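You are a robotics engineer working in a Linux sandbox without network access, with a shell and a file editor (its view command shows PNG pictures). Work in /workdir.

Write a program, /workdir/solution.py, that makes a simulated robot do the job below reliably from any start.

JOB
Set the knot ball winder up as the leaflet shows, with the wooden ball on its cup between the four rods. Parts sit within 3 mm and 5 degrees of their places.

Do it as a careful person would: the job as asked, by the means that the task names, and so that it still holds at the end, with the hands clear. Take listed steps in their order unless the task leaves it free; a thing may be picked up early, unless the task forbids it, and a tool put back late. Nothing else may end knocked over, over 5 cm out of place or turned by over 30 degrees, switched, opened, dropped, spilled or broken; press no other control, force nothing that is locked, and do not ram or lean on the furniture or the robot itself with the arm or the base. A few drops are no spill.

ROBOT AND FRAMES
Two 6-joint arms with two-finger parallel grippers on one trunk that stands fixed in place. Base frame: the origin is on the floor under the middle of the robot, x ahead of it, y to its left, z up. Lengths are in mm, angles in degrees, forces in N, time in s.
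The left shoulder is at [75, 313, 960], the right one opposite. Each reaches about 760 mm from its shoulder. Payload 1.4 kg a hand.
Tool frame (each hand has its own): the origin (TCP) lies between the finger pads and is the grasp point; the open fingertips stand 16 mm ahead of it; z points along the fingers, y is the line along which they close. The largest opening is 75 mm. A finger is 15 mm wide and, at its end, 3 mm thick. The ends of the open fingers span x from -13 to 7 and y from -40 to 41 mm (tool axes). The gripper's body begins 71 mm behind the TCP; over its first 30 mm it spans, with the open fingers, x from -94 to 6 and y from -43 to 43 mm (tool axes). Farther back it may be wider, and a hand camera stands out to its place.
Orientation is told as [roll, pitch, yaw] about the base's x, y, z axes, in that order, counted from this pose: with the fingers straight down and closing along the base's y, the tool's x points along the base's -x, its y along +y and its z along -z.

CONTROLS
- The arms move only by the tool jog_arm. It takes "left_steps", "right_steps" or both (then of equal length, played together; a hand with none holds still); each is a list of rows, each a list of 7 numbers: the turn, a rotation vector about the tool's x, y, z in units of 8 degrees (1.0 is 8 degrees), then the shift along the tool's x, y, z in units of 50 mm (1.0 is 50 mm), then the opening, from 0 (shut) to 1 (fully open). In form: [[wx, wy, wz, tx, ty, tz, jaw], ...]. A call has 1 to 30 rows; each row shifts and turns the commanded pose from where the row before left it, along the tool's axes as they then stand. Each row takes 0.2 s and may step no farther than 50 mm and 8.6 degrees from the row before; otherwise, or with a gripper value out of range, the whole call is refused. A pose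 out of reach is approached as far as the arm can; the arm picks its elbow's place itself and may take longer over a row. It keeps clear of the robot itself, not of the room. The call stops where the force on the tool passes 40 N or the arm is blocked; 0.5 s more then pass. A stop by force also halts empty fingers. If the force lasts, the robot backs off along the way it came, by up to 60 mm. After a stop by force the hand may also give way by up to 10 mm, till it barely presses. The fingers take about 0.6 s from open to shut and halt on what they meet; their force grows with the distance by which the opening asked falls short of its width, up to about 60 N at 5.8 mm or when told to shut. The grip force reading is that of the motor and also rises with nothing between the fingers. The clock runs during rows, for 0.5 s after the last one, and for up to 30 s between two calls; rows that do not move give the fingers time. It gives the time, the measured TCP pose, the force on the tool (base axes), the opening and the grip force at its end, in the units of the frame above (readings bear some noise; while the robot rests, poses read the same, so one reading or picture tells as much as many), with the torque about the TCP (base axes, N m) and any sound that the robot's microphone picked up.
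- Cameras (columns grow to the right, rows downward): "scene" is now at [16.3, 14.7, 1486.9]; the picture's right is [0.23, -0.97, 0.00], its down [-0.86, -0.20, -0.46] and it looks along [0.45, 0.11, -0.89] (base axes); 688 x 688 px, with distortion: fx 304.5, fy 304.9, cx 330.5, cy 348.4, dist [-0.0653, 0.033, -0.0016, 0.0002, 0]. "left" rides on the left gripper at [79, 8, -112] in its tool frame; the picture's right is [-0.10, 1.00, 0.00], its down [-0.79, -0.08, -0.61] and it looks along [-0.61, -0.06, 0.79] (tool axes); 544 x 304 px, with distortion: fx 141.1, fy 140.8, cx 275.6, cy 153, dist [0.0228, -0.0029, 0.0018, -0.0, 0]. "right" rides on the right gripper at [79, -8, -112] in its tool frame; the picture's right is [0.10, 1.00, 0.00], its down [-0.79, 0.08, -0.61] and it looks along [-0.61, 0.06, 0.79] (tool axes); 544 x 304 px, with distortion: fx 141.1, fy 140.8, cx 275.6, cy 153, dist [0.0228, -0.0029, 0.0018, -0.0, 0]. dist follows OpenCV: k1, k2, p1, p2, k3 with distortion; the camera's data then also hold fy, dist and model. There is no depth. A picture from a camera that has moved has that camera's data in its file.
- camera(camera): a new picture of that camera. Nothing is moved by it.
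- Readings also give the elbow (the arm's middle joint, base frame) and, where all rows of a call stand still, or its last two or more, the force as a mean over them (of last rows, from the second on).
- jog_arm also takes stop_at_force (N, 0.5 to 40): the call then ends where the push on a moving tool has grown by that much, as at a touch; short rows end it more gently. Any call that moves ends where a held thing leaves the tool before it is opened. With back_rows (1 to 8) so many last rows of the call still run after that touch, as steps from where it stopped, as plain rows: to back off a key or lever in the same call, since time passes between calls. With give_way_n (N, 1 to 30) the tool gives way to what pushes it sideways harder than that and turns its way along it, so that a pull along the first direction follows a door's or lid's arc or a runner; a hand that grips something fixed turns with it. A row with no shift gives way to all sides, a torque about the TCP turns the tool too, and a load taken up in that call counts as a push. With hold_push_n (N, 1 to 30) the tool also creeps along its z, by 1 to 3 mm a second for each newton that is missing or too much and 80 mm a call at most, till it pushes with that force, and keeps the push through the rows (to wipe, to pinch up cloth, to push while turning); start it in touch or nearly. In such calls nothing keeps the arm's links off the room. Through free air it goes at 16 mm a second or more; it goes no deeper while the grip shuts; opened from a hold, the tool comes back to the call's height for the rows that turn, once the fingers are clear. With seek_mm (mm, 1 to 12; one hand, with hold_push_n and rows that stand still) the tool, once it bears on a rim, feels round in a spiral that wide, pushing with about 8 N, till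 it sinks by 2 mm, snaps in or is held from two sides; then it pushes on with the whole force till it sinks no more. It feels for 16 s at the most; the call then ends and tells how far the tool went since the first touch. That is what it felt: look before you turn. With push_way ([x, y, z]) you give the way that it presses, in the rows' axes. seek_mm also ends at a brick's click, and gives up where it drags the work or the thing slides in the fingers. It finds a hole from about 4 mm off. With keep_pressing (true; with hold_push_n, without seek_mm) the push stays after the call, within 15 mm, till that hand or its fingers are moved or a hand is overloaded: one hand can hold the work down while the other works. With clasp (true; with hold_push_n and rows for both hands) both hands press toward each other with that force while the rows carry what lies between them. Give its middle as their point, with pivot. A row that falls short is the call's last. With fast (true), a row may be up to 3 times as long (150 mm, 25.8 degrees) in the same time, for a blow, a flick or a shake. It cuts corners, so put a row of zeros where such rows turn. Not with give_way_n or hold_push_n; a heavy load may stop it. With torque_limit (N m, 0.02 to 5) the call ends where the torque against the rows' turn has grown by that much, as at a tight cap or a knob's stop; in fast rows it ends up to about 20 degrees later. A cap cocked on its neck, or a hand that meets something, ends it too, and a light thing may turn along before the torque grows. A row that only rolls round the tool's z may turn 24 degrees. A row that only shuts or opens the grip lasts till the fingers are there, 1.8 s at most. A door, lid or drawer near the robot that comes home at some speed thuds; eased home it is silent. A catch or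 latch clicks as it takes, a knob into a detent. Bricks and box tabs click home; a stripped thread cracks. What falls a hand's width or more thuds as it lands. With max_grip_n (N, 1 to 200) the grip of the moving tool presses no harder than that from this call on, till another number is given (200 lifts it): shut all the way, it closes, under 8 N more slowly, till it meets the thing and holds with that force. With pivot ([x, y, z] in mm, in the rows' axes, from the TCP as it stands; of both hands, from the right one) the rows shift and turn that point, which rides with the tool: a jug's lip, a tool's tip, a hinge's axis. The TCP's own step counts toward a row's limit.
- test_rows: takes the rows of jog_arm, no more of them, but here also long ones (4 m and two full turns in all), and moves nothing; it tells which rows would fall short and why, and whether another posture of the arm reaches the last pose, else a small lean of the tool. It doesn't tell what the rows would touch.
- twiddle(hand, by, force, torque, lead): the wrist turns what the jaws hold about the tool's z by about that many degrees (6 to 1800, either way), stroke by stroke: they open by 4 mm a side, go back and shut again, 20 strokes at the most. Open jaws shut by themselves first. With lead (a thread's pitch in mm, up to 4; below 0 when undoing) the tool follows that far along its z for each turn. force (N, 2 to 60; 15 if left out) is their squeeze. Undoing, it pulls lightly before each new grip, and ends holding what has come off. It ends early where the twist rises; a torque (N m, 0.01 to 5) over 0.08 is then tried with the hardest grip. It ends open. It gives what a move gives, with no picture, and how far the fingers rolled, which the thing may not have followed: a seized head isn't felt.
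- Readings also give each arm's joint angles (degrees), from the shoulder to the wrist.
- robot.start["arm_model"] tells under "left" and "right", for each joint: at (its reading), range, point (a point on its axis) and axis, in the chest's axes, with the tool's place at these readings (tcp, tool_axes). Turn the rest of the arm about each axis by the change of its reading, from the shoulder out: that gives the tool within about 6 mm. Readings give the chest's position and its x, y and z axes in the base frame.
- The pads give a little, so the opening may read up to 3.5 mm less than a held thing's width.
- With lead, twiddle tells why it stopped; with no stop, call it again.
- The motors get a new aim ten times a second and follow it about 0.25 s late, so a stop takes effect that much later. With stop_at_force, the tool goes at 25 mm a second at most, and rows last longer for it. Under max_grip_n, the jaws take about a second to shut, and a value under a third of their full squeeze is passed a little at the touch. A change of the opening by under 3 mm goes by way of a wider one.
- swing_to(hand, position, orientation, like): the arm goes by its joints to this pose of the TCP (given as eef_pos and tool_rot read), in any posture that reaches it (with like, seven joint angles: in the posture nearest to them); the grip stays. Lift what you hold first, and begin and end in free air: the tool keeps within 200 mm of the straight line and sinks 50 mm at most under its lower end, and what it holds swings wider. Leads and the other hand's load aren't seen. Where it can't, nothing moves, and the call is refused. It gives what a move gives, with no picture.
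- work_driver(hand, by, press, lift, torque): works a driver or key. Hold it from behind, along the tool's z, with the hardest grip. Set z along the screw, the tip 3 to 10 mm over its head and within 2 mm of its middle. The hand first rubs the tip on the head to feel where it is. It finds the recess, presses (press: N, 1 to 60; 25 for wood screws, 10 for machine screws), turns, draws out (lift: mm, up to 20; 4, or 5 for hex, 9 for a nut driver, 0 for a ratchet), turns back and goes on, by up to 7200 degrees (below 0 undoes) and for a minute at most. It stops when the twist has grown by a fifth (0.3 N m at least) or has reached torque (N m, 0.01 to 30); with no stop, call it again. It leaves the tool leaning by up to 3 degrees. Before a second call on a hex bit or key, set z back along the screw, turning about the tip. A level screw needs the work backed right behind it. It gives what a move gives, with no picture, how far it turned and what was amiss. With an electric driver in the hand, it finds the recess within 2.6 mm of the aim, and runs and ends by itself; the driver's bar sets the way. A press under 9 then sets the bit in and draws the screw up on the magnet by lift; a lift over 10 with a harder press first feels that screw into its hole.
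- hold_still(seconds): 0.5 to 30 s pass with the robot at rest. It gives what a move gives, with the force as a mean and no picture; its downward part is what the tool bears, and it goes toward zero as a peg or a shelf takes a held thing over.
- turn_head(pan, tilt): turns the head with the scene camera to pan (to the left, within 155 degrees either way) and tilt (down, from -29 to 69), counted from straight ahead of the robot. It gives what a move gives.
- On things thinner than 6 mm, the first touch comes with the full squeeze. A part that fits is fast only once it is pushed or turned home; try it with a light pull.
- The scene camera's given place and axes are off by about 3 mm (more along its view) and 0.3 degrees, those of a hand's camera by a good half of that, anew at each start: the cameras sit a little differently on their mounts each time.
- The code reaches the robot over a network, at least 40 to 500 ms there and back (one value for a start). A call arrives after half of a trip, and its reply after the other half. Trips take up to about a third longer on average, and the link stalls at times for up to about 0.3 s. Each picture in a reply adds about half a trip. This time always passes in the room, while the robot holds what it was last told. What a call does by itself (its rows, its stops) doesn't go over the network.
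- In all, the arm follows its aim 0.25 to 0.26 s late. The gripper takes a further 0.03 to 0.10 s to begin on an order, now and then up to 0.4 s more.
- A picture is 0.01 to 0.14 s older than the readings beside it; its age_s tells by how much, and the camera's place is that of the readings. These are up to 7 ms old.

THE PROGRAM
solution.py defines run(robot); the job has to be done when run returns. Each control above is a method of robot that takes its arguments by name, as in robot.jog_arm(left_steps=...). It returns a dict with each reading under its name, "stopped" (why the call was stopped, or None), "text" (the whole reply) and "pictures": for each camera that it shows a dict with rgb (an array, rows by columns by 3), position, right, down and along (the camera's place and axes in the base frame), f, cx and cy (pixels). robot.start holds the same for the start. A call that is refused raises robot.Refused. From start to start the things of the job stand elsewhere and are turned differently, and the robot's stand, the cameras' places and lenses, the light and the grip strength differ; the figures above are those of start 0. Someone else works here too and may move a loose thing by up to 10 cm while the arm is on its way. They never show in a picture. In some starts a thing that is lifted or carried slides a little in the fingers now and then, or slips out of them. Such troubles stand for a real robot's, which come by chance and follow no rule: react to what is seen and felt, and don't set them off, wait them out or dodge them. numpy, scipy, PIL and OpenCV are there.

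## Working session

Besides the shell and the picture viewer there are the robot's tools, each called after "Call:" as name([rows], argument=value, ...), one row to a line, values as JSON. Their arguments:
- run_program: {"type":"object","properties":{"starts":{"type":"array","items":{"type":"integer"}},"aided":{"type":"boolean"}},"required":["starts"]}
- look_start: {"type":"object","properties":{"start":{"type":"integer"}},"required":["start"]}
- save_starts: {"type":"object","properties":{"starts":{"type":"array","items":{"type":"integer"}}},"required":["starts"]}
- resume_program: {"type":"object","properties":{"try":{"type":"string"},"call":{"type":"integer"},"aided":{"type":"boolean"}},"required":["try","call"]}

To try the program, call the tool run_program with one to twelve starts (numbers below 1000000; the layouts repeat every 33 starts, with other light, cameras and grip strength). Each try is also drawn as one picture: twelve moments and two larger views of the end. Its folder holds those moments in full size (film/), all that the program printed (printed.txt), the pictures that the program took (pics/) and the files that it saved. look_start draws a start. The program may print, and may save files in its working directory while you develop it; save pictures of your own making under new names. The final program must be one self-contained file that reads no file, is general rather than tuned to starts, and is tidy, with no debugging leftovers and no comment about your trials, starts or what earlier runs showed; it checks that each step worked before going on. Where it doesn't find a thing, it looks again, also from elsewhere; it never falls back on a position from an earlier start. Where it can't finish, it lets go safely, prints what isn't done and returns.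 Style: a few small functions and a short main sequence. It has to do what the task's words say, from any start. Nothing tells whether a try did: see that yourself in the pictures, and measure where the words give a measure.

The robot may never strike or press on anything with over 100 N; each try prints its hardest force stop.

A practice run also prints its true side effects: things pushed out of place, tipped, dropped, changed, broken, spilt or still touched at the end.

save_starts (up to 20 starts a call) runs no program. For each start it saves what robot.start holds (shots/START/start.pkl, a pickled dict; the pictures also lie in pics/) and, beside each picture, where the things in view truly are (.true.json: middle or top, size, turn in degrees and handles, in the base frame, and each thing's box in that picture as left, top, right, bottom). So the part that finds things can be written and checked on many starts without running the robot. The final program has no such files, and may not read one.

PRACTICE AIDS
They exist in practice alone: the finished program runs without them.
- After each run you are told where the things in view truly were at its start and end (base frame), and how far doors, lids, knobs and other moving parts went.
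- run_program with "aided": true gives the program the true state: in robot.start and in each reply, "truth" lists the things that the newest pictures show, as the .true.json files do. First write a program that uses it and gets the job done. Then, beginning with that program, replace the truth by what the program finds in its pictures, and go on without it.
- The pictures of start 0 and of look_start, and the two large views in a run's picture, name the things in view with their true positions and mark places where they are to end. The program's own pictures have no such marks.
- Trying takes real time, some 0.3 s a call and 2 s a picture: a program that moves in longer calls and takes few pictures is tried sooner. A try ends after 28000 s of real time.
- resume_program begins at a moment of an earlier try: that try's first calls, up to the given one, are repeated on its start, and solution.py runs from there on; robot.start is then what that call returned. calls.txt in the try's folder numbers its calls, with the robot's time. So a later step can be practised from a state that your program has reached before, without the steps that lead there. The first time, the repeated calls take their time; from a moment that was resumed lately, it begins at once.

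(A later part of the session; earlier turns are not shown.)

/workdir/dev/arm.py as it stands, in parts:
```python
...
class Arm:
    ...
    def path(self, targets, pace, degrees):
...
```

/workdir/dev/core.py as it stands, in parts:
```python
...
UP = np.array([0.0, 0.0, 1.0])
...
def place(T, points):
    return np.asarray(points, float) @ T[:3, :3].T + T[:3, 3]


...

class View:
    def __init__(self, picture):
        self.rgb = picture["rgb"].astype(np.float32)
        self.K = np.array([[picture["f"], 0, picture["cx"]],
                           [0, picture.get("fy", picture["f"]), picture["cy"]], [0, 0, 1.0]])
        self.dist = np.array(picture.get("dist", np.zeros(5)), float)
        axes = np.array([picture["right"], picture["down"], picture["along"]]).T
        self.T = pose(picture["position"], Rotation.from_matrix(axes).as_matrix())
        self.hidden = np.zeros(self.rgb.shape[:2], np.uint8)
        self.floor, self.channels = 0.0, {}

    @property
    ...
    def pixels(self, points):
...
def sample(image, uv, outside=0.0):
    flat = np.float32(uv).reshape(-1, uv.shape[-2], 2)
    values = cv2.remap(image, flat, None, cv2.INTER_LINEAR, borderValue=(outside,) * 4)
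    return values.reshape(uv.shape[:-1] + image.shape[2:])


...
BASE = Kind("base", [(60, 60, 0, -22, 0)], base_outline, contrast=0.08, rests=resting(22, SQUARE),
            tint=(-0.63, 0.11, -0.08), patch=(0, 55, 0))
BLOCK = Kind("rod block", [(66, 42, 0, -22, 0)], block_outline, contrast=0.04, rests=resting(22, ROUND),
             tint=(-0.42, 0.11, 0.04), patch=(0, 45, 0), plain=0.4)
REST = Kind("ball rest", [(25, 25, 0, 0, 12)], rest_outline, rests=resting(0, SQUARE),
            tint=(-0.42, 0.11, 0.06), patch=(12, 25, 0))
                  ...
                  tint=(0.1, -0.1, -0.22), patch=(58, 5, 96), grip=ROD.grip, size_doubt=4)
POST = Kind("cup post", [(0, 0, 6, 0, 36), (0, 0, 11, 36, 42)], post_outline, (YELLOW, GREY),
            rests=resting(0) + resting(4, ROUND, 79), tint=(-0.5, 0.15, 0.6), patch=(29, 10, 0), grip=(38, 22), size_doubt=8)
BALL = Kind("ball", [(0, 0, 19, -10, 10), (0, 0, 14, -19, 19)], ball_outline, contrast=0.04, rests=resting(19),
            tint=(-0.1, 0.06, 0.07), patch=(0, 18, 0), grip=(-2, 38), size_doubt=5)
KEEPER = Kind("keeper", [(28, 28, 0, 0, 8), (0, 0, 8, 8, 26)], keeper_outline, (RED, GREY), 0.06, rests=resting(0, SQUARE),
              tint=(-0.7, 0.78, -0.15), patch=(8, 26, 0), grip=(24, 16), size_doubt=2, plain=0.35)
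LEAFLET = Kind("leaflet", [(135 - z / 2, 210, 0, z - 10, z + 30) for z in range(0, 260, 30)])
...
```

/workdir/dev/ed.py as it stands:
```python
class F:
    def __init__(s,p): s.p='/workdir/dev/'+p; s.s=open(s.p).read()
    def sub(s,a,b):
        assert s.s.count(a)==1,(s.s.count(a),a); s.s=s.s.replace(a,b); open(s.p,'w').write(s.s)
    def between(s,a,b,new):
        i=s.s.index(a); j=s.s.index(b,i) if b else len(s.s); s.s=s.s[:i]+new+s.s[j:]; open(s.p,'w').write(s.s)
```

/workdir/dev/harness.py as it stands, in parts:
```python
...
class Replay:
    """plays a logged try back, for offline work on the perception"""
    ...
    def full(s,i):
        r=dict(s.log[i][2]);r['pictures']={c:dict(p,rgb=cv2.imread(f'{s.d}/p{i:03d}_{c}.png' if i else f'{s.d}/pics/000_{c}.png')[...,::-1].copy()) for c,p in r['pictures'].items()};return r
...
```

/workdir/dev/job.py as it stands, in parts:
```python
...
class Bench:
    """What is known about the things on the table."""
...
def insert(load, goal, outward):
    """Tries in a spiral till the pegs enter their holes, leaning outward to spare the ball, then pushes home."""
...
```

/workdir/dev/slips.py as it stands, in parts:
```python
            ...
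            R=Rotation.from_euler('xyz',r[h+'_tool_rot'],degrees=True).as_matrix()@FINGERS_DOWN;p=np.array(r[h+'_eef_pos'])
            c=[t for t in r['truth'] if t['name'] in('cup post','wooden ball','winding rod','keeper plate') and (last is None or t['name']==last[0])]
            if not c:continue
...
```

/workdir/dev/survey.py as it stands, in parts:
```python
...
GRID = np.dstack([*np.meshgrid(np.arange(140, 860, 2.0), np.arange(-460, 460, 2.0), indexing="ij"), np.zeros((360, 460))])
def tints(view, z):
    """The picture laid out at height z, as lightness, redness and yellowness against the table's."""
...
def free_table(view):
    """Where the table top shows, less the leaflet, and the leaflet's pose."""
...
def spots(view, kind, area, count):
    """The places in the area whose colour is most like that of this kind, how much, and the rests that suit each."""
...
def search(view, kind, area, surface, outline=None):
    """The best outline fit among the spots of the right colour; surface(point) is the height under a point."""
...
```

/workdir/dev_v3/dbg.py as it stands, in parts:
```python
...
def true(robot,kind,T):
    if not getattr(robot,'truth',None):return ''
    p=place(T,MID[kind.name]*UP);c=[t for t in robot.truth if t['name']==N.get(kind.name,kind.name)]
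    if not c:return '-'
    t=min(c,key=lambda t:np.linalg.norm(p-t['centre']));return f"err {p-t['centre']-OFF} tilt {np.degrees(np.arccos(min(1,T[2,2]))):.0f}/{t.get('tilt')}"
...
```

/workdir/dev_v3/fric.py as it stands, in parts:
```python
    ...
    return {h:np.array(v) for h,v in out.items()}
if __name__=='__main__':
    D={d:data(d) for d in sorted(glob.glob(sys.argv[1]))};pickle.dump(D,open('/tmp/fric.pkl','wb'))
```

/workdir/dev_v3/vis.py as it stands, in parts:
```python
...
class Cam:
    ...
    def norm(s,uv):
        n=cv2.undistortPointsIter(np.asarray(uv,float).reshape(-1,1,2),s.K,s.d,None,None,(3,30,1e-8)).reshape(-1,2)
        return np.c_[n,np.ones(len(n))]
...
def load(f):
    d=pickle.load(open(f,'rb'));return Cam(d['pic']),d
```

View /tmp/a.png

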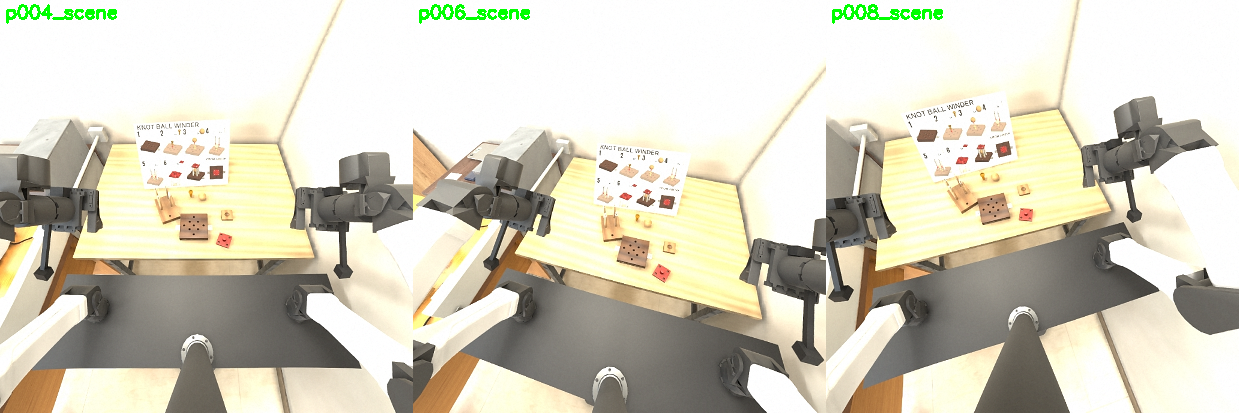

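Call:
save_starts(starts=[3020,3021,3022,3023,3024,3025,3026,3027,3028,3029,3030,3031,3032,3033,3034,3035,3036,3037,3038,3039])

```text
shots/3020: start.pkl, pics/000_scene.true.json, pics/000_right.true.json, pics/000_left.true.json
shots/3021: start.pkl, pics/000_scene.true.json, pics/000_right.true.json, pics/000_left.true.json
shots/3022: start.pkl, pics/000_scene.true.json, pics/000_right.true.json, pics/000_left.true.json
shots/3023: start.pkl, pics/000_scene.true.json, pics/000_right.true.json, pics/000_left.true.json
shots/3024: start.pkl, pics/000_scene.true.json, pics/000_right.true.json, pics/000_left.true.json
shots/3025: start.pkl, pics/000_scene.true.json, pics/000_right.true.json, pics/000_left.true.json
shots/3026: start.pkl, pics/000_scene.true.json, pics/000_right.true.json, pics/000_left.true.json
shots/3027: start.pkl, pics/000_scene.true.json, pics/000_right.true.json, pics/000_left.true.json
shots/3028: start.pkl, pics/000_scene.true.json, pics/000_right.true.json, pics/000_left.true.json
shots/3029: start.pkl, pics/000_scene.true.json, pics/000_right.true.json, pics/000_left.true.json
shots/3030: start.pkl, pics/000_scene.true.json, pics/000_right.true.json, pics/000_left.true.json
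shots/3031: start.pkl, pics/000_scene.true.json, pics/000_right.true.json, pics/000_left.true.json
shots/3032: start.pkl, pics/000_scene.true.json, pics/000_right.true.json, pics/000_left.true.json
shots/3033: start.pkl, pics/000_scene.true.json, pics/000_right.true.json, pics/000_left.true.json
shots/3034: start.pkl, pics/000_scene.true.json, pics/000_right.true.json, pics/000_left.true.json
shots/3035: start.pkl, pics/000_scene.true.json, pics/000_right.true.json, pics/000_left.true.json
shots/3036: start.pkl, pics/000_scene.true.json, pics/000_right.true.json, pics/000_left.true.json
shots/3037: start.pkl, pics/000_scene.true.json, pics/000_right.true.json, pics/000_left.true.json
shots/3038: start.pkl, pics/000_scene.true.json, pics/000_right.true.json, pics/000_left.true.json
shots/3039: start.pkl, pics/000_scene.true.json, pics/000_right.true.json, pics/000_left.true.json
```

Call:
save_starts(starts=[3040,3041,3042,3043,3044,3045,3046,3047,3048,3049,3050,3051,3052,3053,3054,3055,3056,3057,3058,3059])

```text
shots/3040: start.pkl, pics/000_scene.true.json, pics/000_right.true.json, pics/000_left.true.json
shots/3041: start.pkl, pics/000_scene.true.json, pics/000_right.true.json, pics/000_left.true.json
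shots/3042: start.pkl, pics/000_scene.true.json, pics/000_right.true.json, pics/000_left.true.json
shots/3043: start.pkl, pics/000_scene.true.json, pics/000_right.true.json, pics/000_left.true.json
shots/3044: start.pkl, pics/000_scene.true.json, pics/000_right.true.json, pics/000_left.true.json
shots/3045: start.pkl, pics/000_scene.true.json, pics/000_right.true.json, pics/000_left.true.json
shots/3046: start.pkl, pics/000_scene.true.json, pics/000_right.true.json, pics/000_left.true.json
shots/3047: start.pkl, pics/000_scene.true.json, pics/000_right.true.json, pics/000_left.true.json
shots/3048: start.pkl, pics/000_scene.true.json, pics/000_right.true.json, pics/000_left.true.json
shots/3049: start.pkl, pics/000_scene.true.json, pics/000_right.true.json, pics/000_left.true.json
shots/3050: start.pkl, pics/000_scene.true.json, pics/000_right.true.json, pics/000_left.true.json
shots/3051: start.pkl, pics/000_scene.true.json, pics/000_right.true.json, pics/000_left.true.json
shots/3052: start.pkl, pics/000_scene.true.json, pics/000_right.true.json, pics/000_left.true.json
shots/3053: start.pkl, pics/000_scene.true.json, pics/000_right.true.json, pics/000_left.true.json
shots/3054: start.pkl, pics/000_scene.true.json, pics/000_right.true.json, pics/000_left.true.json
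shots/3055: start.pkl, pics/000_scene.true.json, pics/000_right.true.json, pics/000_left.true.json
shots/3056: start.pkl, pics/000_scene.true.json, pics/000_right.true.json, pics/000_left.true.json
shots/3057: start.pkl, pics/000_scene.true.json, pics/000_right.true.json, pics/000_left.true.json
shots/3058: start.pkl, pics/000_scene.true.json, pics/000_right.true.json, pics/000_left.true.json
shots/3059: start.pkl, pics/000_scene.true.json, pics/000_right.true.json, pics/000_left.true.json
```

Call:
save_starts(starts=[3060,3061,3062,3063,3064,3065,3066,3067,3068,3069,3070,3071,3072,3073,3074,3075,3076,3077,3078,3079])

```text
shots/3060: start.pkl, pics/000_scene.true.json, pics/000_right.true.json, pics/000_left.true.json
shots/3061: start.pkl, pics/000_scene.true.json, pics/000_right.true.json, pics/000_left.true.json
shots/3062: start.pkl, pics/000_scene.true.json, pics/000_right.true.json, pics/000_left.true.json
shots/3063: start.pkl, pics/000_scene.true.json, pics/000_right.true.json, pics/000_left.true.json
shots/3064: start.pkl, pics/000_scene.true.json, pics/000_right.true.json, pics/000_left.true.json
shots/3065: start.pkl, pics/000_scene.true.json, pics/000_right.true.json, pics/000_left.true.json
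shots/3066: start.pkl, pics/000_scene.true.json, pics/000_right.true.json, pics/000_left.true.json
shots/3067: start.pkl, pics/000_scene.true.json, pics/000_right.true.json, pics/000_left.true.json
shots/3068: start.pkl, pics/000_scene.true.json, pics/000_right.true.json, pics/000_left.true.json
shots/3069: start.pkl, pics/000_scene.true.json, pics/000_right.true.json, pics/000_left.true.json
shots/3070: start.pkl, pics/000_scene.true.json, pics/000_right.true.json, pics/000_left.true.json
shots/3071: start.pkl, pics/000_scene.true.json, pics/000_right.true.json, pics/000_left.true.json
shots/3072: start.pkl, pics/000_scene.true.json, pics/000_right.true.json, pics/000_left.true.json
shots/3073: start.pkl, pics/000_scene.true.json, pics/000_right.true.json, pics/000_left.true.json
shots/3074: start.pkl, pics/000_scene.true.json, pics/000_right.true.json, pics/000_left.true.json
shots/3075: start.pkl, pics/000_scene.true.json, pics/000_right.true.json, pics/000_left.true.json
shots/3076: start.pkl, pics/000_scene.true.json, pics/000_right.true.json, pics/000_left.true.json
shots/3077: start.pkl, pics/000_scene.true.json, pics/000_right.true.json, pics/000_left.true.json
shots/3078: start.pkl, pics/000_scene.true.json, pics/000_right.true.json, pics/000_left.true.json
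shots/3079: start.pkl, pics/000_scene.true.json, pics/000_right.true.json, pics/000_left.true.json
```

Call:
save_starts(starts=[3080,3081,3082,3083,3084,3085,3086,3087,3088,3089,3090,3091,3092,3093,3094,3095,3096,3097,3098,2001])

```text
shots/3080: start.pkl, pics/000_scene.true.json, pics/000_right.true.json, pics/000_left.true.json
shots/3081: start.pkl, pics/000_scene.true.json, pics/000_right.true.json, pics/000_left.true.json
shots/3082: start.pkl, pics/000_scene.true.json, pics/000_right.true.json, pics/000_left.true.json
shots/3083: start.pkl, pics/000_scene.true.json, pics/000_right.true.json, pics/000_left.true.json
shots/3084: start.pkl, pics/000_scene.true.json, pics/000_right.true.json, pics/000_left.true.json
shots/3085: start.pkl, pics/000_scene.true.json, pics/000_right.true.json, pics/000_left.true.json
shots/3086: start.pkl, pics/000_scene.true.json, pics/000_right.true.json, pics/000_left.true.json
shots/3087: start.pkl, pics/000_scene.true.json, pics/000_right.true.json, pics/000_left.true.json
shots/3088: start.pkl, pics/000_scene.true.json, pics/000_right.true.json, pics/000_left.true.json
shots/3089: start.pkl, pics/000_scene.true.json, pics/000_right.true.json, pics/000_left.true.json
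shots/3090: start.pkl, pics/000_scene.true.json, pics/000_right.true.json, pics/000_left.true.json
shots/3091: start.pkl, pics/000_scene.true.json, pics/000_right.true.json, pics/000_left.true.json
shots/3092: start.pkl, pics/000_scene.true.json, pics/000_right.true.json, pics/000_left.true.json
shots/3093: start.pkl, pics/000_scene.true.json, pics/000_right.true.json, pics/000_left.true.json
shots/3094: start.pkl, pics/000_scene.true.json, pics/000_right.true.json, pics/000_left.true.json
shots/3095: start.pkl, pics/000_scene.true.json, pics/000_right.true.json, pics/000_left.true.json
shots/3096: start.pkl, pics/000_scene.true.json, pics/000_right.true.json, pics/000_left.true.json
shots/3097: start.pkl, pics/000_scene.true.json, pics/000_right.true.json, pics/000_left.true.json
shots/3098: start.pkl, pics/000_scene.true.json, pics/000_right.true.json, pics/000_left.true.json
shots/2001: start.pkl, pics/000_scene.true.json, pics/000_right.true.json, pics/000_left.true.json
```

```bash
cd /workdir/dev; cat > expo.py <<'E'
import sys,glob,pickle,os;sys.path.insert(0,'/workdir/dev')
from survey import *
rows=[]
for d in sorted(glob.glob('/workdir/shots/*'),key=lambda d:int(os.path.basename(d))):
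    s=pickle.load(open(d+'/start.pkl','rb'));r=[int(os.path.basename(d))]
    for c in('scene','left','right'):
        v=View(s['pictures'][c]);P=GRID[::4,::4][(np.abs(GRID[::4,::4,:2]-[480,0])<[120,380]).all(2)]+740*UP
        px=sample(v.rgb,v.pixels(P)[None])[0];px=px[(px[:,1]>1.08*px[:,2])&(px[:,0]<1.45*px[:,1])&(px[:,1]>40)]
        r+=list(np.median(px[px[:,1]>=np.percentile(px[:,1],30)],0)) if len(px)>100 else [np.nan]*3
    rows.append(r)
A=np.array(rows);pickle.dump(A,open('/tmp/expo.pkl','wb'))
np.set_printoptions(precision=2,suppress=True,linewidth=200)
for k,c in enumerate(('scene','left','right')):
    X=A[:,1+3*k:4+3*k];ok=~np.isnan(X[:,0]);X=X[ok];n=A[ok,0]
    print(c,len(X),'G pct',np.percentile(X[:,1],[0,5,25,50,75,90,95,100]),'R',np.percentile(X[:,0],[0,5,50,75,90,95]))
    print('  R/G',np.percentile(X[:,0]/X[:,1],[0,5,50,95,100]),'B/G',np.percentile(X[:,2]/X[:,1],[0,5,50,95,100]))
    o=np.argsort(-X[:,1]);print('  bright',*[f'{n[i]:.0f}:{X[i,0]:.0f},{X[i,1]:.0f},{X[i,2]:.0f}' for i in o[:12]]);print('  dark',*[f'{n[i]:.0f}:{X[i,0]:.0f},{X[i,1]:.0f},{X[i,2]:.0f}' for i in o[::-1][:6]])
print(np.corrcoef(A[~np.isnan(A).any(1)][:,[2,5,8]].T))
E
python3 expo.py
```

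```text
scene 132 G pct [121.08 128.49 143.31 150.8  164.   175.31 180.85 254.01] R [137.78 147.2  175.05 185.89 203.62 211.4 ]
  R/G [1.   1.1  1.15 1.21 1.24] B/G [0.67 0.72 0.76 0.81 0.83]
  bright 2001:254,254,191 3051:255,221,167 3097:217,191,147 3042:222,186,136 3036:212,184,142 24:228,183,129 3019:206,182,141 3040:209,180,136 3015:204,180,144 12:201,179,148 6:204,178,137 10:211,176,136
  dark 3002:139,121,90 30:143,127,94 5:147,127,95 3023:149,127,93 3083:138,127,99 3094:150,127,96
left 133 G pct [119.59 134.01 148.01 157.09 171.13 178.56 186.92 214.23] R [139.39 150.64 182.67 196.24 209.31 213.37]
  R/G [1.01 1.08 1.15 1.21 1.34] B/G [0.7  0.72 0.77 0.81 0.83]
  bright 3012:232,214,173 3069:226,196,152 3025:222,193,154 3019:214,190,147 13:204,188,148 3034:213,188,147 3089:220,188,144 3051:213,186,144 12:207,186,149 15:210,182,136 26:206,181,146 3036:209,181,139
  dark 30:139,120,87 3003:157,126,91 5:143,129,99 3056:144,130,102 3024:147,133,108 3091:147,134,102
right 133 G pct [107.26 136.51 152.64 162.88 176.47 188.68 195.06 210.14] R [125.81 156.06 185.28 201.58 215.45 221.  ]
  R/G [0.91 1.09 1.15 1.21 1.24] B/G [0.7  0.72 0.77 0.81 0.87]
  bright 3042:251,210,154 11:228,207,171 3000:226,205,172 3036:226,202,158 3069:225,200,158 3015:219,197,162 3077:219,195,151 20:221,195,147 3051:239,194,144 3012:215,194,154 3020:220,191,146 15:216,190,144
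  dark 3001:126,107,81 3024:153,123,94 3002:130,125,99 3091:155,131,100 3096:156,133,101 32:156,136,108
[[1.   0.53 0.47]
 [0.53 1.   0.48]
 [0.47 0.48 1.  ]]
```

```bash
cd /workdir/dev; python3 - <<'E'
from ed import F
f=F('core.py')
f.sub('''class View:
    def __init__(self, picture):
        self.rgb = picture["rgb"].astype(np.float32)
''','''def unclipped(rgb):
    """The picture with the red and green of overexposed wood restored from its blue."""
    rgb = np.float32(rgb)
    for k, ratio in ((1, 1.31), (0, 1.15)):
        clipped = (rgb[..., k] > 247) & (rgb[..., 2] < 240)
        rgb[..., k] = np.maximum(rgb[..., k], clipped * ratio * rgb[..., k + 1])
    return rgb


class View:
    def __init__(self, picture):
        self.rgb = unclipped(picture["rgb"])
''')
E
cat > tsurvey.py <<'E'
"""offline survey test: tsurvey.py GAIN dirs..."""
import sys,glob,pickle,os,json,io,contextlib;sys.path.insert(0,'/workdir/dev')
import harness,job,dbg
from survey import *
dbg.seen=lambda *a:None
NAME={BLOCK:'rod block',KEEPER:'keeper plate',POST:'cup post',REST:'ball rest',BALL:'wooden ball'}
def load(d):
    if 'shots' in d:
        return pickle.load(open(d+'/start.pkl','rb'))['pictures']['scene'],json.load(open(d+'/pics/000_scene.true.json'))
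    if os.path.exists(d+'/scene0.pkl'):
        s=pickle.load(open(d+'/scene0.pkl','rb'));return s['pic'],s['truth']
    R=harness.Replay(d);r=R.full(4);return r['pictures']['scene'],r['truth']
def one(d,gain):
    pic,truth=load(d)
    if isinstance(truth,dict):truth=truth.get('things',truth)
    pic=dict(pic,rgb=np.clip(pic['rgb']*gain,0,255).astype(np.uint8));view=View(pic)
    b=job.Bench.__new__(job.Bench);b.base=None;b.placed={};b.stock=[0,1,2,3]
    b.table,leaf=free_table(view);b.loose={} if leaf is None else {LEAFLET:leaf};out=[]
    if leaf is None:out.append('no leaflet')
    b.base=b.search(view,BASE,0.3)
    if b.base is None:return ['NO BASE']
    off=(b.base[:2,3]-[-5,15]+25)%50-25
    if np.abs(off).max()>12:return ['BASE OFF']
    for kind in NAME:
        T=b.search(view,kind,0.25);t=[t for t in truth if t['name']==NAME[kind]]
        if T is not None:b.loose[kind]=T
        if not t:continue
        if T is None:out.append('no '+kind.name);continue
        e=place(T,dbg.MID[kind.name]*UP)-t[0]['centre']-np.r_[off,0]
        if np.linalg.norm(e)>10:out.append(f'{kind.name} off {np.linalg.norm(e):.0f}')
    return out
if __name__=='__main__':
    gain=float(sys.argv[1]);n=0
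    for d in sys.argv[2:]:
        o=one(d,gain);n+=not o
        if o:print(os.path.basename(d).replace('start',''),', '.join(o),end='; ',flush=True)
    print('\nclean',n,'of',len(sys.argv)-2)
E
python3 -c "
import pickle,json;s=pickle.load(open('/workdir/runs/007_start3/scene0.pkl','rb'));print(s.keys());print(str(json.load(open('/workdir/shots/3/pics/000_scene.true.json')))[:300])"; time python3 tsurvey.py 1 ../runs/025_*
```

```text
dict_keys(['pic', 'p', 'R', 'q', 'w', 'cp', 'cR', 'truth', 'hand'])
{'time_s': 0.0, 'things': [{'name': 'winding rod', 'centre': [514.0, 194.0, 805.0], 'size': [12.0, 12.0, 116.0], 'yaw': -118.0, 'tilt': 0, 'foot_top_z': [747.0, 863.0], 'box': [267, 336, 276, 359]}, {'name': 'winding rod', 'centre': [491.0, 152.0, 805.0], 'size': [12.0, 12.0, 116.0], 'yaw': -118.0, 
025_2001 ball rest off 301, ball off 145; 025_26 ball off 11; 
clean 10 of 12
real	2m20.277s
user	2m46.890s
sys	0m15.131s
```

```bash
cd /workdir/dev; cat > /tmp/a.py <<'E'
import sys;sys.path.insert(0,'/workdir/dev')
from tsurvey import *
np.set_printoptions(precision=2)
ims=[]
for d in sys.argv[1:]:
    pic,truth=load(d);v=View(pic);table,leaf=free_table(v)
    for kind in (REST,BALL):
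        c=[t for t in truth if t['name']==NAME[kind]][0]['centre'];z=752 if kind is REST else c[2]
        t=tints(v,z);i,j=int(c[0]-140)//2,int(c[1]+460)//2
        print(kind.name,c,np.median(t[i-7:i+8,j-7:j+8].reshape(-1,3),0),[(p[:2],round(float(c),2)) for p,c,r in spots(v,kind,table,3)])
    rgb=sample(v.rgb,v.pixels(GRID+740*UP))
    im=np.clip(rgb[::-1,::-1,::-1]*200/np.percentile(rgb[...,0],70),0,255).astype(np.uint8).copy();m=(table[::-1,::-1]*255).astype(np.uint8)
    cv2.drawContours(im,cv2.findContours(m,cv2.RETR_LIST,cv2.CHAIN_APPROX_SIMPLE)[0],-1,(0,255,0),1)
    t0=tints(v,740)
    tt=np.hstack([np.clip(128+t0[::-1,::-1,k]*s,0,255).astype(np.uint8) for k,s in enumerate((120,600,400))])
    ims.append(np.hstack([im,cv2.cvtColor(tt,cv2.COLOR_GRAY2BGR)]))
cv2.imwrite('/tmp/a.png',np.vstack(ims))
E
python3 /tmp/a.py ../runs/025_start2001 ../runs/025_start26; ./lg 025_start26 5 150 | sed -n '/STEP ball/,/STEP rod/p' | grep -vE 'seen (rod|keep)|inspect' | cut -c1-130 | head -50
```

```text
ball rest [455.0, -135.0, 746.0] [-0.24  0.06  0.11] [(array([534., 156.]), 0.43), (array([408.,  58.]), 0.2)]
ball [553.0, -23.0, 759.0] [-0.17  0.01  0.12] [(array([536., 124.]), 0.26), (array([484., 104.]), 0.24), (array([ 268., -414.]), 0.23)]
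STEP ball
 #65 seen ball rest 0.54 0.24 -
 #65 seen ball 0.76 0.45 err [6.7 -2.1 -8 ] tilt 0/0
 plan ball right cost 2.6 pick 3/25 R524 put 1/25 R438
 #69 locate ball 0.76/36 [-4.5 2.7 5.4 0 ] err [2.2 0.6 -2.7] tilt 0/0
 #71 locate ball 0.73/36 [0.2 -0.3 0.4 0 ] err [2.5 0.3 -2.3] tilt 0/0
 #73 locate ball 0.82/36 [0 0.2 1 0 ] err [2.5 0.5 -1.3] tilt 0/0
 #75 locate ball 0.75/36 [-0.4 -0.1 0.8 0 ] err [2.1 0.4 -0.5] tilt 0/0
 settle 0 [-1.1 -0.6 -2 ] [2.1 10.4 5.9 8.5 4.6 2.5] [0.2 2.6 1.3 1.5 0.2 1 ]
 #76 gripped 48.8 [1.4 0.9 1.9]
Trouble: the fingers have missed the ball
 #90 seen ball rest 0.51 0.23 -
 #90 seen ball 0.67 0.45 err [7.6 -1.7 -8 ] tilt 0/24
 placed [0] stock [0, 1, 2, 3]
STEP ball
 #91 seen ball rest 0.54 0.22 -
 #91 seen ball 0.66 0.44 err [6.7 -1.9 -8 ] tilt 0/24
 #93 seen ball 0.79 0.41 err [6.2 2.3 -8 ] tilt 0/24
 plan ball right cost 2.7 pick -8/25 R528 put 1/25 R438
 #98 locate ball 0.76/36 [-3.1 -1.5 4.5 0 ] err [3.2 0.7 -3.5] tilt 0/24
 #100 locate ball 0.80/36 [-0.4 -0.7 1.9 0 ] err [2.8 0.1 -1.6] tilt 0/24
 #102 locate ball 0.79/36 [-0.2 0 0.8 0 ] err [2.6 0.1 -0.8] tilt 0/24
 #104 locate ball 0.74/36 [-0.4 0.3 0.7 0 ] err [2.2 0.3 -0.1] tilt 0/24
 settle 0 [-1.1 0.5 -0.4] [2.2 9.5 5.5 6 4.8 4.2] [0 0 2 -1 0 0]
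 #105 gripped 48.8 [1.6 -0.4 0.8]
Trouble: the fingers have missed the ball
 #119 seen ball rest 0.45 0.36 -
 #119 seen ball 0.52 0.47 err [1.5 -0.8 0 ] tilt 0/50
 placed [0] stock [0, 1, 2, 3]
STEP ball
 #120 seen ball rest 0.46 0.36 -
 #120 seen ball 0.55 0.48 err [1.1 -1 0 ] tilt 0/50
 #122 seen ball 0.80 0.43 err [0.9 0.2 0 ] tilt 0/50
 plan ball right cost 7.9 pick 3/35 R527 put 1/35 R437
 #127 locate ball 0.74/21 [0.1 0 -0.3 0 ] err [1 0.2 -0.3] tilt 0/50
 #129 locate ball 0.81/23 [0.3 -0.2 0.4 0 ] err [1.3 0 0.1] tilt 0/50
 #131 locate ball 0.80/24 [0 0.2 0.4 0 ] err [1.3 0.2 0.5] tilt 0/50
 #133 locate ball 0.93/26 [0.2 0.2 0.1 0 ] err [1.6 0.3 0.6] tilt 0/50
 settle 0 [1.1 0.1 -1 ] [2.2 9.5 5.5 6 4.8 4.2] [0 0 2 -1 0 0]
 #134 gripped 36.1 [-0.4 -0.1 1.4]
 carry wanted 15 [561 -144 810] [441 -88 837]
 stand by cost 8.2 across -87 gap 46 hind 0.0 [40, 230, 200]
 #141 watch b0.76/119 b0.83/119 side 0.64/12 [-0.3 -0.3 0.3 0 0 ] own 0.94/23 [0.1 -0.1 0.2 0 0 ] err [0.2 0.5 0 ] tilt 1/50
 #141 watch side 0.64/12 [-0.3 -0.3 0.3 0 0 ] own 0.94/23 [0.1 -0.1 0.2 0 0 ] side 0.65/12 [0.5 -1.1 6.9 -0.1 -0.1] own 0.94/23 [-
 #141 watch side 0.65/12 [0.5 -1.1 6.9 -0.1 -0.1] own 0.94/23 [-0.4 0.9 1.5 0.1 0 ] side 0.37/21 [-0.4 -0.9 3.1 -0.1 0 ] own 0.42/
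 guesses [15.4 13.8 -3.3] slid [-0.1 -0.3 0.5] err [0.2 0.5 0 ] tilt 1/50
 #144 watch b0.77/116 b0.83/113 side 0.00/0 [0 0 0 0 0] own 0.83/23 [0.1 0.1 0.3 0 0 ] err [1.1 0.5 -0.7] tilt 0/50
 settle 2 [-0.2 0.4 1.2] [3.1 9.8 6.4 7 4.6 4.1] [-0.9 1.5 1.1 0 0.2 0.1]
 #148 watch b0.76/116 b0.80/113 side 0.00/0 [0 0 0 0 0] own 0.78/23 [-0.1 0.2 -0.1 0 0 ] err [1.4 0.4 -0.6] tilt 0/50
 set down [2.3 0.9 0.1 0.1 -0.5 -0.2] [0.5 0.9 2.6]Traceback (most recent call last):
  File "/tmp/a.py", line 8, in <module>
    c=[t for t in truth if t['name']==NAME[kind]][0]['centre'];z=752 if kind is REST else c[2]
      ~~~~~~~~~~~~~~~~~~~~~~~~~~~~~~~~~~~~~~~~~~~^^^
IndexError: list index out of range
```

View /tmp/a.png

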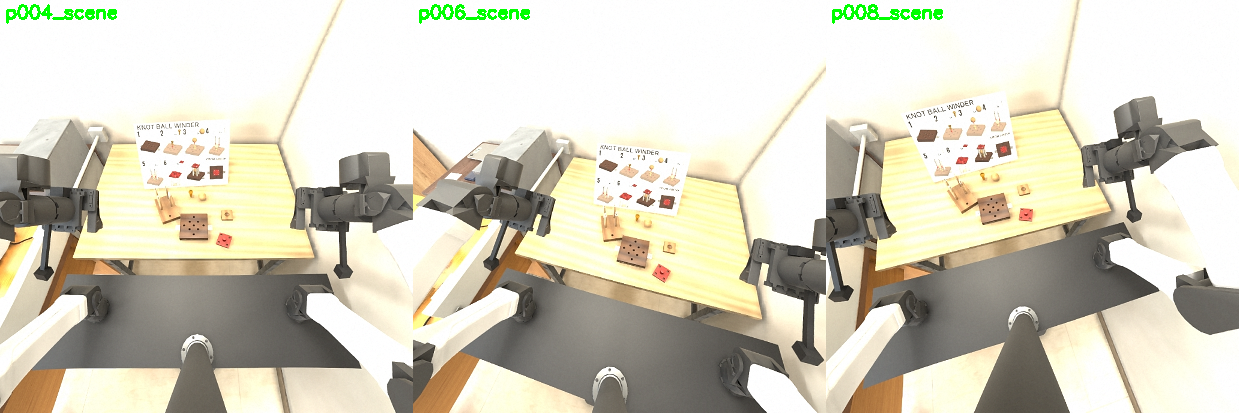

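```bash
cd /workdir/dev; for s in 17 2002 3; do grep -B2 -A8 "doesn't seem" ../runs/025_start$s/out.txt | grep -E 'inspect rod|Trouble' | sed -E 's/\[[^]]*\]//g; s/ +/ /g' | cut -c1-120;  grep -A60 "doesn't seem" ../runs/025_start$s/out.txt | grep -E 'inspect rod' | sed -E 's/\[[^]]*\]//g; s/ +/ /g' | cut -c1-120 | head -9; done; ./lg 025_start6 3 150 | grep -B4 -A12 'no clear'; for k in 'cup post' ball 'rod block' keeper; do echo -n "$k: "; grep -h "locate $k " ../runs/02[2-5]_*/out.txt | sed -E 's/.* ([01]\.[0-9]+)\/.*/\1/' | sort -n | awk '{a[NR]=$1} END{print NR, a[1],a[2],a[3],a[4],a[5],a[6],a[8],a[12],a[int(NR/2)]}'; done
```

```text
 #340 inspect rod 0.00/0 0.52/32 err tilt 0/0
 #340 inspect rod 0.27/23 0.00/0 err tilt 0/0
Trouble: the rod doesn't seem to be in its place
 #353 inspect rod 0.00/0 0.00/0 0.45/17 0.71/36 err tilt 0/0
 #353 inspect rod 0.66/32 0.77/14 0.00/0 0.00/0 err tilt 0/0
 #353 inspect rod 0.00/0 0.00/0 0.45/17 0.71/36 err tilt 0/0
 #353 inspect rod 0.66/32 0.77/14 0.00/0 0.00/0 err tilt 0/0
 #353 inspect rod 0.57/25 0.77/32 0.69/36 0.73/31 err tilt 0/0
 #353 inspect rod 0.79/36 0.63/32 0.58/32 0.68/17 err tilt 0/0
 #317 inspect rod 0.00/0 0.40/31 err tilt 0/0
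Trouble: the rod doesn't seem to be in its place
 #330 inspect rod 0.00/0 0.00/0 0.51/14 0.52/33 err tilt 0/0
 #330 inspect rod 0.76/37 0.66/20 0.00/0 0.00/0 err tilt 0/0
 #330 inspect rod 0.00/0 0.00/0 0.51/14 0.52/33 err tilt 0/0
 #330 inspect rod 0.76/37 0.66/20 0.00/0 0.00/0 err tilt 0/0
 #330 inspect rod 0.59/24 0.58/33 0.83/31 0.71/33 err tilt 0/0
 #330 inspect rod 0.82/31 0.51/32 0.50/36 0.54/23 err tilt 0/0
 #320 inspect rod 0.00/0 0.90/37 err tilt 0/0
 #320 inspect rod 0.38/29 0.00/0 err tilt 0/0
Trouble: the rod doesn't seem to be in its place
 #333 inspect rod 0.00/0 0.00/0 0.48/20 0.67/33 err tilt 0/0
 #333 inspect rod 0.67/36 0.55/22 0.00/0 0.00/0 err tilt 0/0
 #333 inspect rod 0.00/0 0.00/0 0.48/20 0.67/33 err tilt 0/0
 #333 inspect rod 0.67/36 0.55/22 0.00/0 0.00/0 err tilt 0/0
 #333 inspect rod 0.66/21 0.46/31 0.87/32 0.62/32 err tilt 0/0
 #333 inspect rod 0.79/35 0.53/32 0.70/32 0.82/25 err tilt 0/0
 set down [1.5 1 0.1 0.1 -0.3 0 ] [-3.1 -1 1.6]
STEP rod
 plan rod left cost 6.2 pick 1/40 R436 put 2/40 R601
 #180 gripped 10.8 [0.9 -0.1 -1.6]
Trouble: there is no clear way for the rod
 carry wanted 15 [466 137 916] [465 138 878]
 stand by cost 8.7 across 92 gap 54 hind 0.2 [-40, 230, 150]
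 guesses [37.1 34.2 11.9] slid [-0.6 0.2 1.2] err [-2.7 1.9 1.9] tilt 1/1
 #195 peck 0 [-0.4 0 2.9] [0.1 0.9 -0.2] [-3.2 1.1 5 ]
 #205 peck 1 [0.1 -0.4 3.7] [2.1 -1.7 1.3] [-0.3 -0.6 5.8]
 #220 peck 2 [0.2 0.6 3.7] [0.8 -0.7 0.5] [-2 1.1 6.7]
 #225 peck 3 [-1.4 1.5 4.9] [-2.4 0 1.4] [-1.2 1 6.4]
 guesses [36.3 34.6 11.4] slid [-0.4 0.3 0.9] err [-2 2.2 1.4] tilt 0/0
 #232 peck 4 [0.2 -1.9 2.8] [1.6 -0.7 1.5] [0.6 -0.2 6.9]
 #242 peck 5 [0.6 0.9 4.1] [0.7 0.9 -8.1] [0.8 -1.1 -0.4]
 pressed [0.9 1 1 -0.1 -0.1 0.1] [-1.4 1 5.2]
 placed [0, 1] stock [0, 1, 2, 3]
cup post: 110 0.01 0.54 0.56 0.57 0.58 0.59 0.61 0.64 0.85
ball: 104 0.58 0.60 0.61 0.63 0.65 0.67 0.67 0.70 0.79
rod block: 384 0.52 0.52 0.52 0.53 0.54 0.54 0.55 0.56 0.66
keeper: 86 0.30 0.53 0.55 0.56 0.57 0.57 0.60 0.60 0.68
```

```bash
cd /workdir/dev; ./lg 025_start2003 4 190 | awk '/STEP rod/{n++} n==1' | grep -vE 'locate' | sed -E 's/ b0\.[0-9]+\/[0-9]+//g' | cut -c1-150 | head -36
```

```text
STEP rod
 plan rod left cost 3.7 pick -3/25 R426 put 0/25 R460
 #112 gripped 10.7 [1 0.4 0.3]
 carry wanted 15 [473 197 888] [417 140 888] [485 45 881] [429 -11 881]
 stand by cost 9.3 across 92 gap 40 hind 0.4 [40, 230, 150]
 #119 watch side 0.70/41 [0.3 -0.3 0.2 0.3 0.4] own 0.43/43 [0.1 0.1 -0.5 0.6 -0.6] err [1 0.4 0.6] tilt 1/1
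 #119 watch side 0.70/41 [0.3 -0.3 0.2 0.3 0.4] own 0.43/43 [0.1 0.1 -0.5 0.6 -0.6] side 0.71/42 [2.5 2 6.2 1.4 -0.9] own 0.48/39 [0 0 0.1 0.6 -0.5] e
 #119 watch side 0.71/42 [2.5 2 6.2 1.4 -0.9] own 0.48/39 [0 0 0.1 0.6 -0.5] side 0.57/46 [3 2.6 4.7 1.8 -1.3] own 0.50/43 [0.3 0.4 -0.1 1.2 -1 ] err 
 guesses [13.6 14.3 9.2] slid [0.3 -1.1 -1.8] err [1.8 1.6 -0.9] tilt 3/1
 #122 watch side 0.54/40 [-0.5 0.4 0.1 0.1 0.1] own 0.45/22 [-0.2 -0.3 0.1 -0.1 0 ] err [1.4 1.6 -0.8] tilt 5/6
 #128 watch side 0.48/40 [0.4 -0.2 0.3 -0.1 -0.2] own 0.48/23 [-0.1 -0.1 0.1 -0.1 0.1] err [1.5 2.1 -1.2] tilt 4/5
 #132 watch side 0.54/40 [-0.4 0.2 -0.2 0.2 0.4] own 0.50/22 [0 0 -0.1 0 0 ] err [1.3 1.2 -0.7] tilt 5/5
 #133 peck 0 [0.5 0 5.5] [-0.4 0.7 -1.5] [2.8 -1.5 3.1]
 #137 watch side 0.56/40 [0.2 -0.1 0.1 -0.1 -0.1] own 0.47/22 [-0.2 -0.2 0.2 -0.1 0.1] err [1.1 1.5 -1 ] tilt 5/5
 #141 watch side 0.56/40 [0 0.2 0.2 0 -0.1] own 0.48/24 [-0.2 -0.2 0.1 -0.1 0 ] err [0.9 2 -0.8] tilt 5/5
 #142 peck 1 [0.3 0.5 3.4] [0.4 0.2 -1.2] [2.3 -3.4 3.4]
 #146 watch side 0.61/40 [-0.2 0.2 0.1 0 0 ] own 0.39/26 [0 0 0 0 0.1] err [1.2 1 -0.8] tilt 4/5
 #152 watch side 0.55/40 [-0.4 0.5 0.2 0.4 0.4] own 0.51/19 [0 0 -0.1 0 0 ] err [1 1.1 -0.7] tilt 6/5
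 #153 peck 2 [-0.2 -0.1 3.6] [-1 0.3 -0.9] [2 -2.4 3.1]
 #157 watch side 0.46/40 [0.1 0 0 0.3 0.3] own 0.48/17 [0 0 -0.1 0 0 ] err [1.7 0.9 -0.7] tilt 6/5
 #160 watch side 0.52/40 [0.5 -0.2 0.2 0 -0.1] own 0.54/21 [-0.1 0 -0.1 0 0 ] err [2 1 -1] tilt 5/4
 #161 peck 3 [-0.6 0.5 3.2] [-0.6 1.5 -1.6] [-2.3 1.8 2.7]
 #164 watch side 0.61/40 [1.1 -0.3 0.1 -0.3 -0.7] own 0.54/37 [-2.6 -3.3 1.2 -1.5 1.2] err [0.5 0 0.1] tilt 4/4
 #164 watch side 0.61/40 [1.1 -0.3 0.1 -0.3 -0.7] own 0.54/37 [-2.6 -3.3 1.2 -1.5 1.2] side 0.61/41 [2.7 3 5.7 1.5 -1.4] own 0.54/35 [-4.6 -5.9 2.6 -2
 #164 watch side 0.61/41 [2.7 3 5.7 1.5 -1.4] own 0.54/35 [-4.6 -5.9 2.6 -2.8 2.3] side 0.53/47 [1.6 0.5 0.1 -0.4 -1.5] own 0.54/34 [-3.2 -4.2 2.4 -1.
 guesses [13.7 12.1 7.7] slid [-0.5 -2.4 0.3] err [0.5 0 0.1] tilt 4/4
 #167 watch side 0.51/40 [-0.6 0.5 -0.1 0.3 0.3] own 0.49/23 [0.1 0.1 -0.3 -0.1 0 ] err [0.4 0.1 0 ] tilt 6/6
 #173 watch side 0.55/40 [0.2 -0.5 -0.5 -0.2 -0.1] own 0.54/26 [0 0 -0.1 0 0 ] err [0.1 0.1 -0.3] tilt 5/5
 #179 watch side 0.57/40 [-0.3 0.5 0.4 0.2 0.2] own 0.53/28 [-0.1 0 -0.2 0 0 ] err [1 -0.3 0.2] tilt 5/5
 #184 peck 4 [-1.3 -2 3.8] [1.5 -2.1 -0.4] [1.7 -2 3.7]
 #188 watch side 0.64/40 [-0.4 0.5 0.3 0.2 0.2] own 0.43/29 [0 0 -0.2 0 0 ] err [0.8 0.2 0 ] tilt 5/5
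 #191 watch side 0.64/40 [0.4 -0.2 0.3 -0.1 -0.3] own 0.53/26 [0 0 -0.1 0 0 ] err [0.2 0.1 -0.5] tilt 5/5
 #192 peck 5 [2 -0.5 3.7] [0.6 0.5 -1.8] [-3.3 1.4 0.4]
 #196 watch side 0.59/40 [0.2 -0.2 0 -0.1 0 ] own 0.48/25 [-0.1 -0.1 -0.1 0.1 -0.1] err [0.6 0.4 0.2] tilt 5/5
 #202 watch side 0.63/40 [0.1 0.2 0.3 0.3 0.2] own 0.54/22 [0.3 0.3 -0.2 0 0 ] err [0.6 -0.7 -0.6] tilt 5/5
 #203 peck 6 [-1.2 0.9 4.7] [-3.6 1.6 -0.4] [1.1 -1.3 1.8]
```

```bash
cd /workdir/dev; python3 - <<'E'
import pickle
L=pickle.load(open('/workdir/runs/025_start6/log.pkl','rb'))
for i in range(180,187):
    n,kw,r=L[i];print(i,n,{k:(len(v) if isinstance(v,list) else v) for k,v in kw.items()},r['text'][:400] if n=='test_rows' else '')
E
./lg 025_start6 3 150 | grep -E 'plan|carry'; cat rp.py
```

```text
180 jog_arm {'left_steps': 1} 
181 jog_arm {'left_steps': 8} 
182 jog_arm {'left_steps': 6} 
183 test_rows {'left_steps': 1} every row is in reach
184 jog_arm {'left_steps': 4} 
185 test_rows {'right_steps': 7} every row is in reach
186 jog_arm {'right_steps': 15} 
 plan cup post left cost 6.1 pick 3/40 R598 put 2/40 R576
 carry wanted 15 [640 168 817] [640 168 847] [584 112 907] [492 -81 831]
 plan ball right cost 7.1 pick 6/20 R378 put 4/20 R483
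 carry wanted 15 [424 -205 808] [491 -85 834]
 plan rod left cost 6.2 pick 1/40 R436 put 2/40 R601
 carry wanted 15 [466 137 916] [465 138 878]
 plan rod left cost 6.4 pick 1/40 R436 put 2/40 R601
 carry wanted 15 [463 139 886] [407 83 886] [469 -170 878] [525 -114 878]
 plan rod right cost 6.5 pick -14/35 R559 put -7/35 R506
 carry wanted 15 [462 83 886] [525 -52 880]
 plan rod right cost 7.0 pick 9/40 R594 put 15/40 R458
 carry wanted 15 [513 83 895] [402 -63 882] [459 -120 882]
 plan rod left cost 6.5 pick 9/35 R482 put 2/35 R551
 carry wanted 15 [514 135 886] [459 -48 881]
 plan keeper right cost 7.6 pick -4/25 R425 put -26/25 R483
 carry wanted 15 [483 -364 809] [492 -163 916] [492 -83 916]
"""replay a run offline with the current code; stops where the calls diverge"""
import sys;sys.path.insert(0,'/workdir/dev')
import harness,job,dbg,os,pickle,contextlib,io
def replay(d,stop=None,quiet=True):
    d=os.path.abspath(d);r=harness.Replay(d)
    if stop:r.log=r.log[:stop+1]
    os.makedirs('/tmp/rp',exist_ok=True);cwd=os.getcwd();os.chdir('/tmp/rp')
    try:
        with contextlib.redirect_stdout(io.StringIO() if quiet else sys.stdout): job.run(r)
    except harness.End as e: print(e)
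    os.chdir(cwd);return r
if __name__=='__main__': replay(sys.argv[1],int(sys.argv[2]) if len(sys.argv)>2 else None,False)
```

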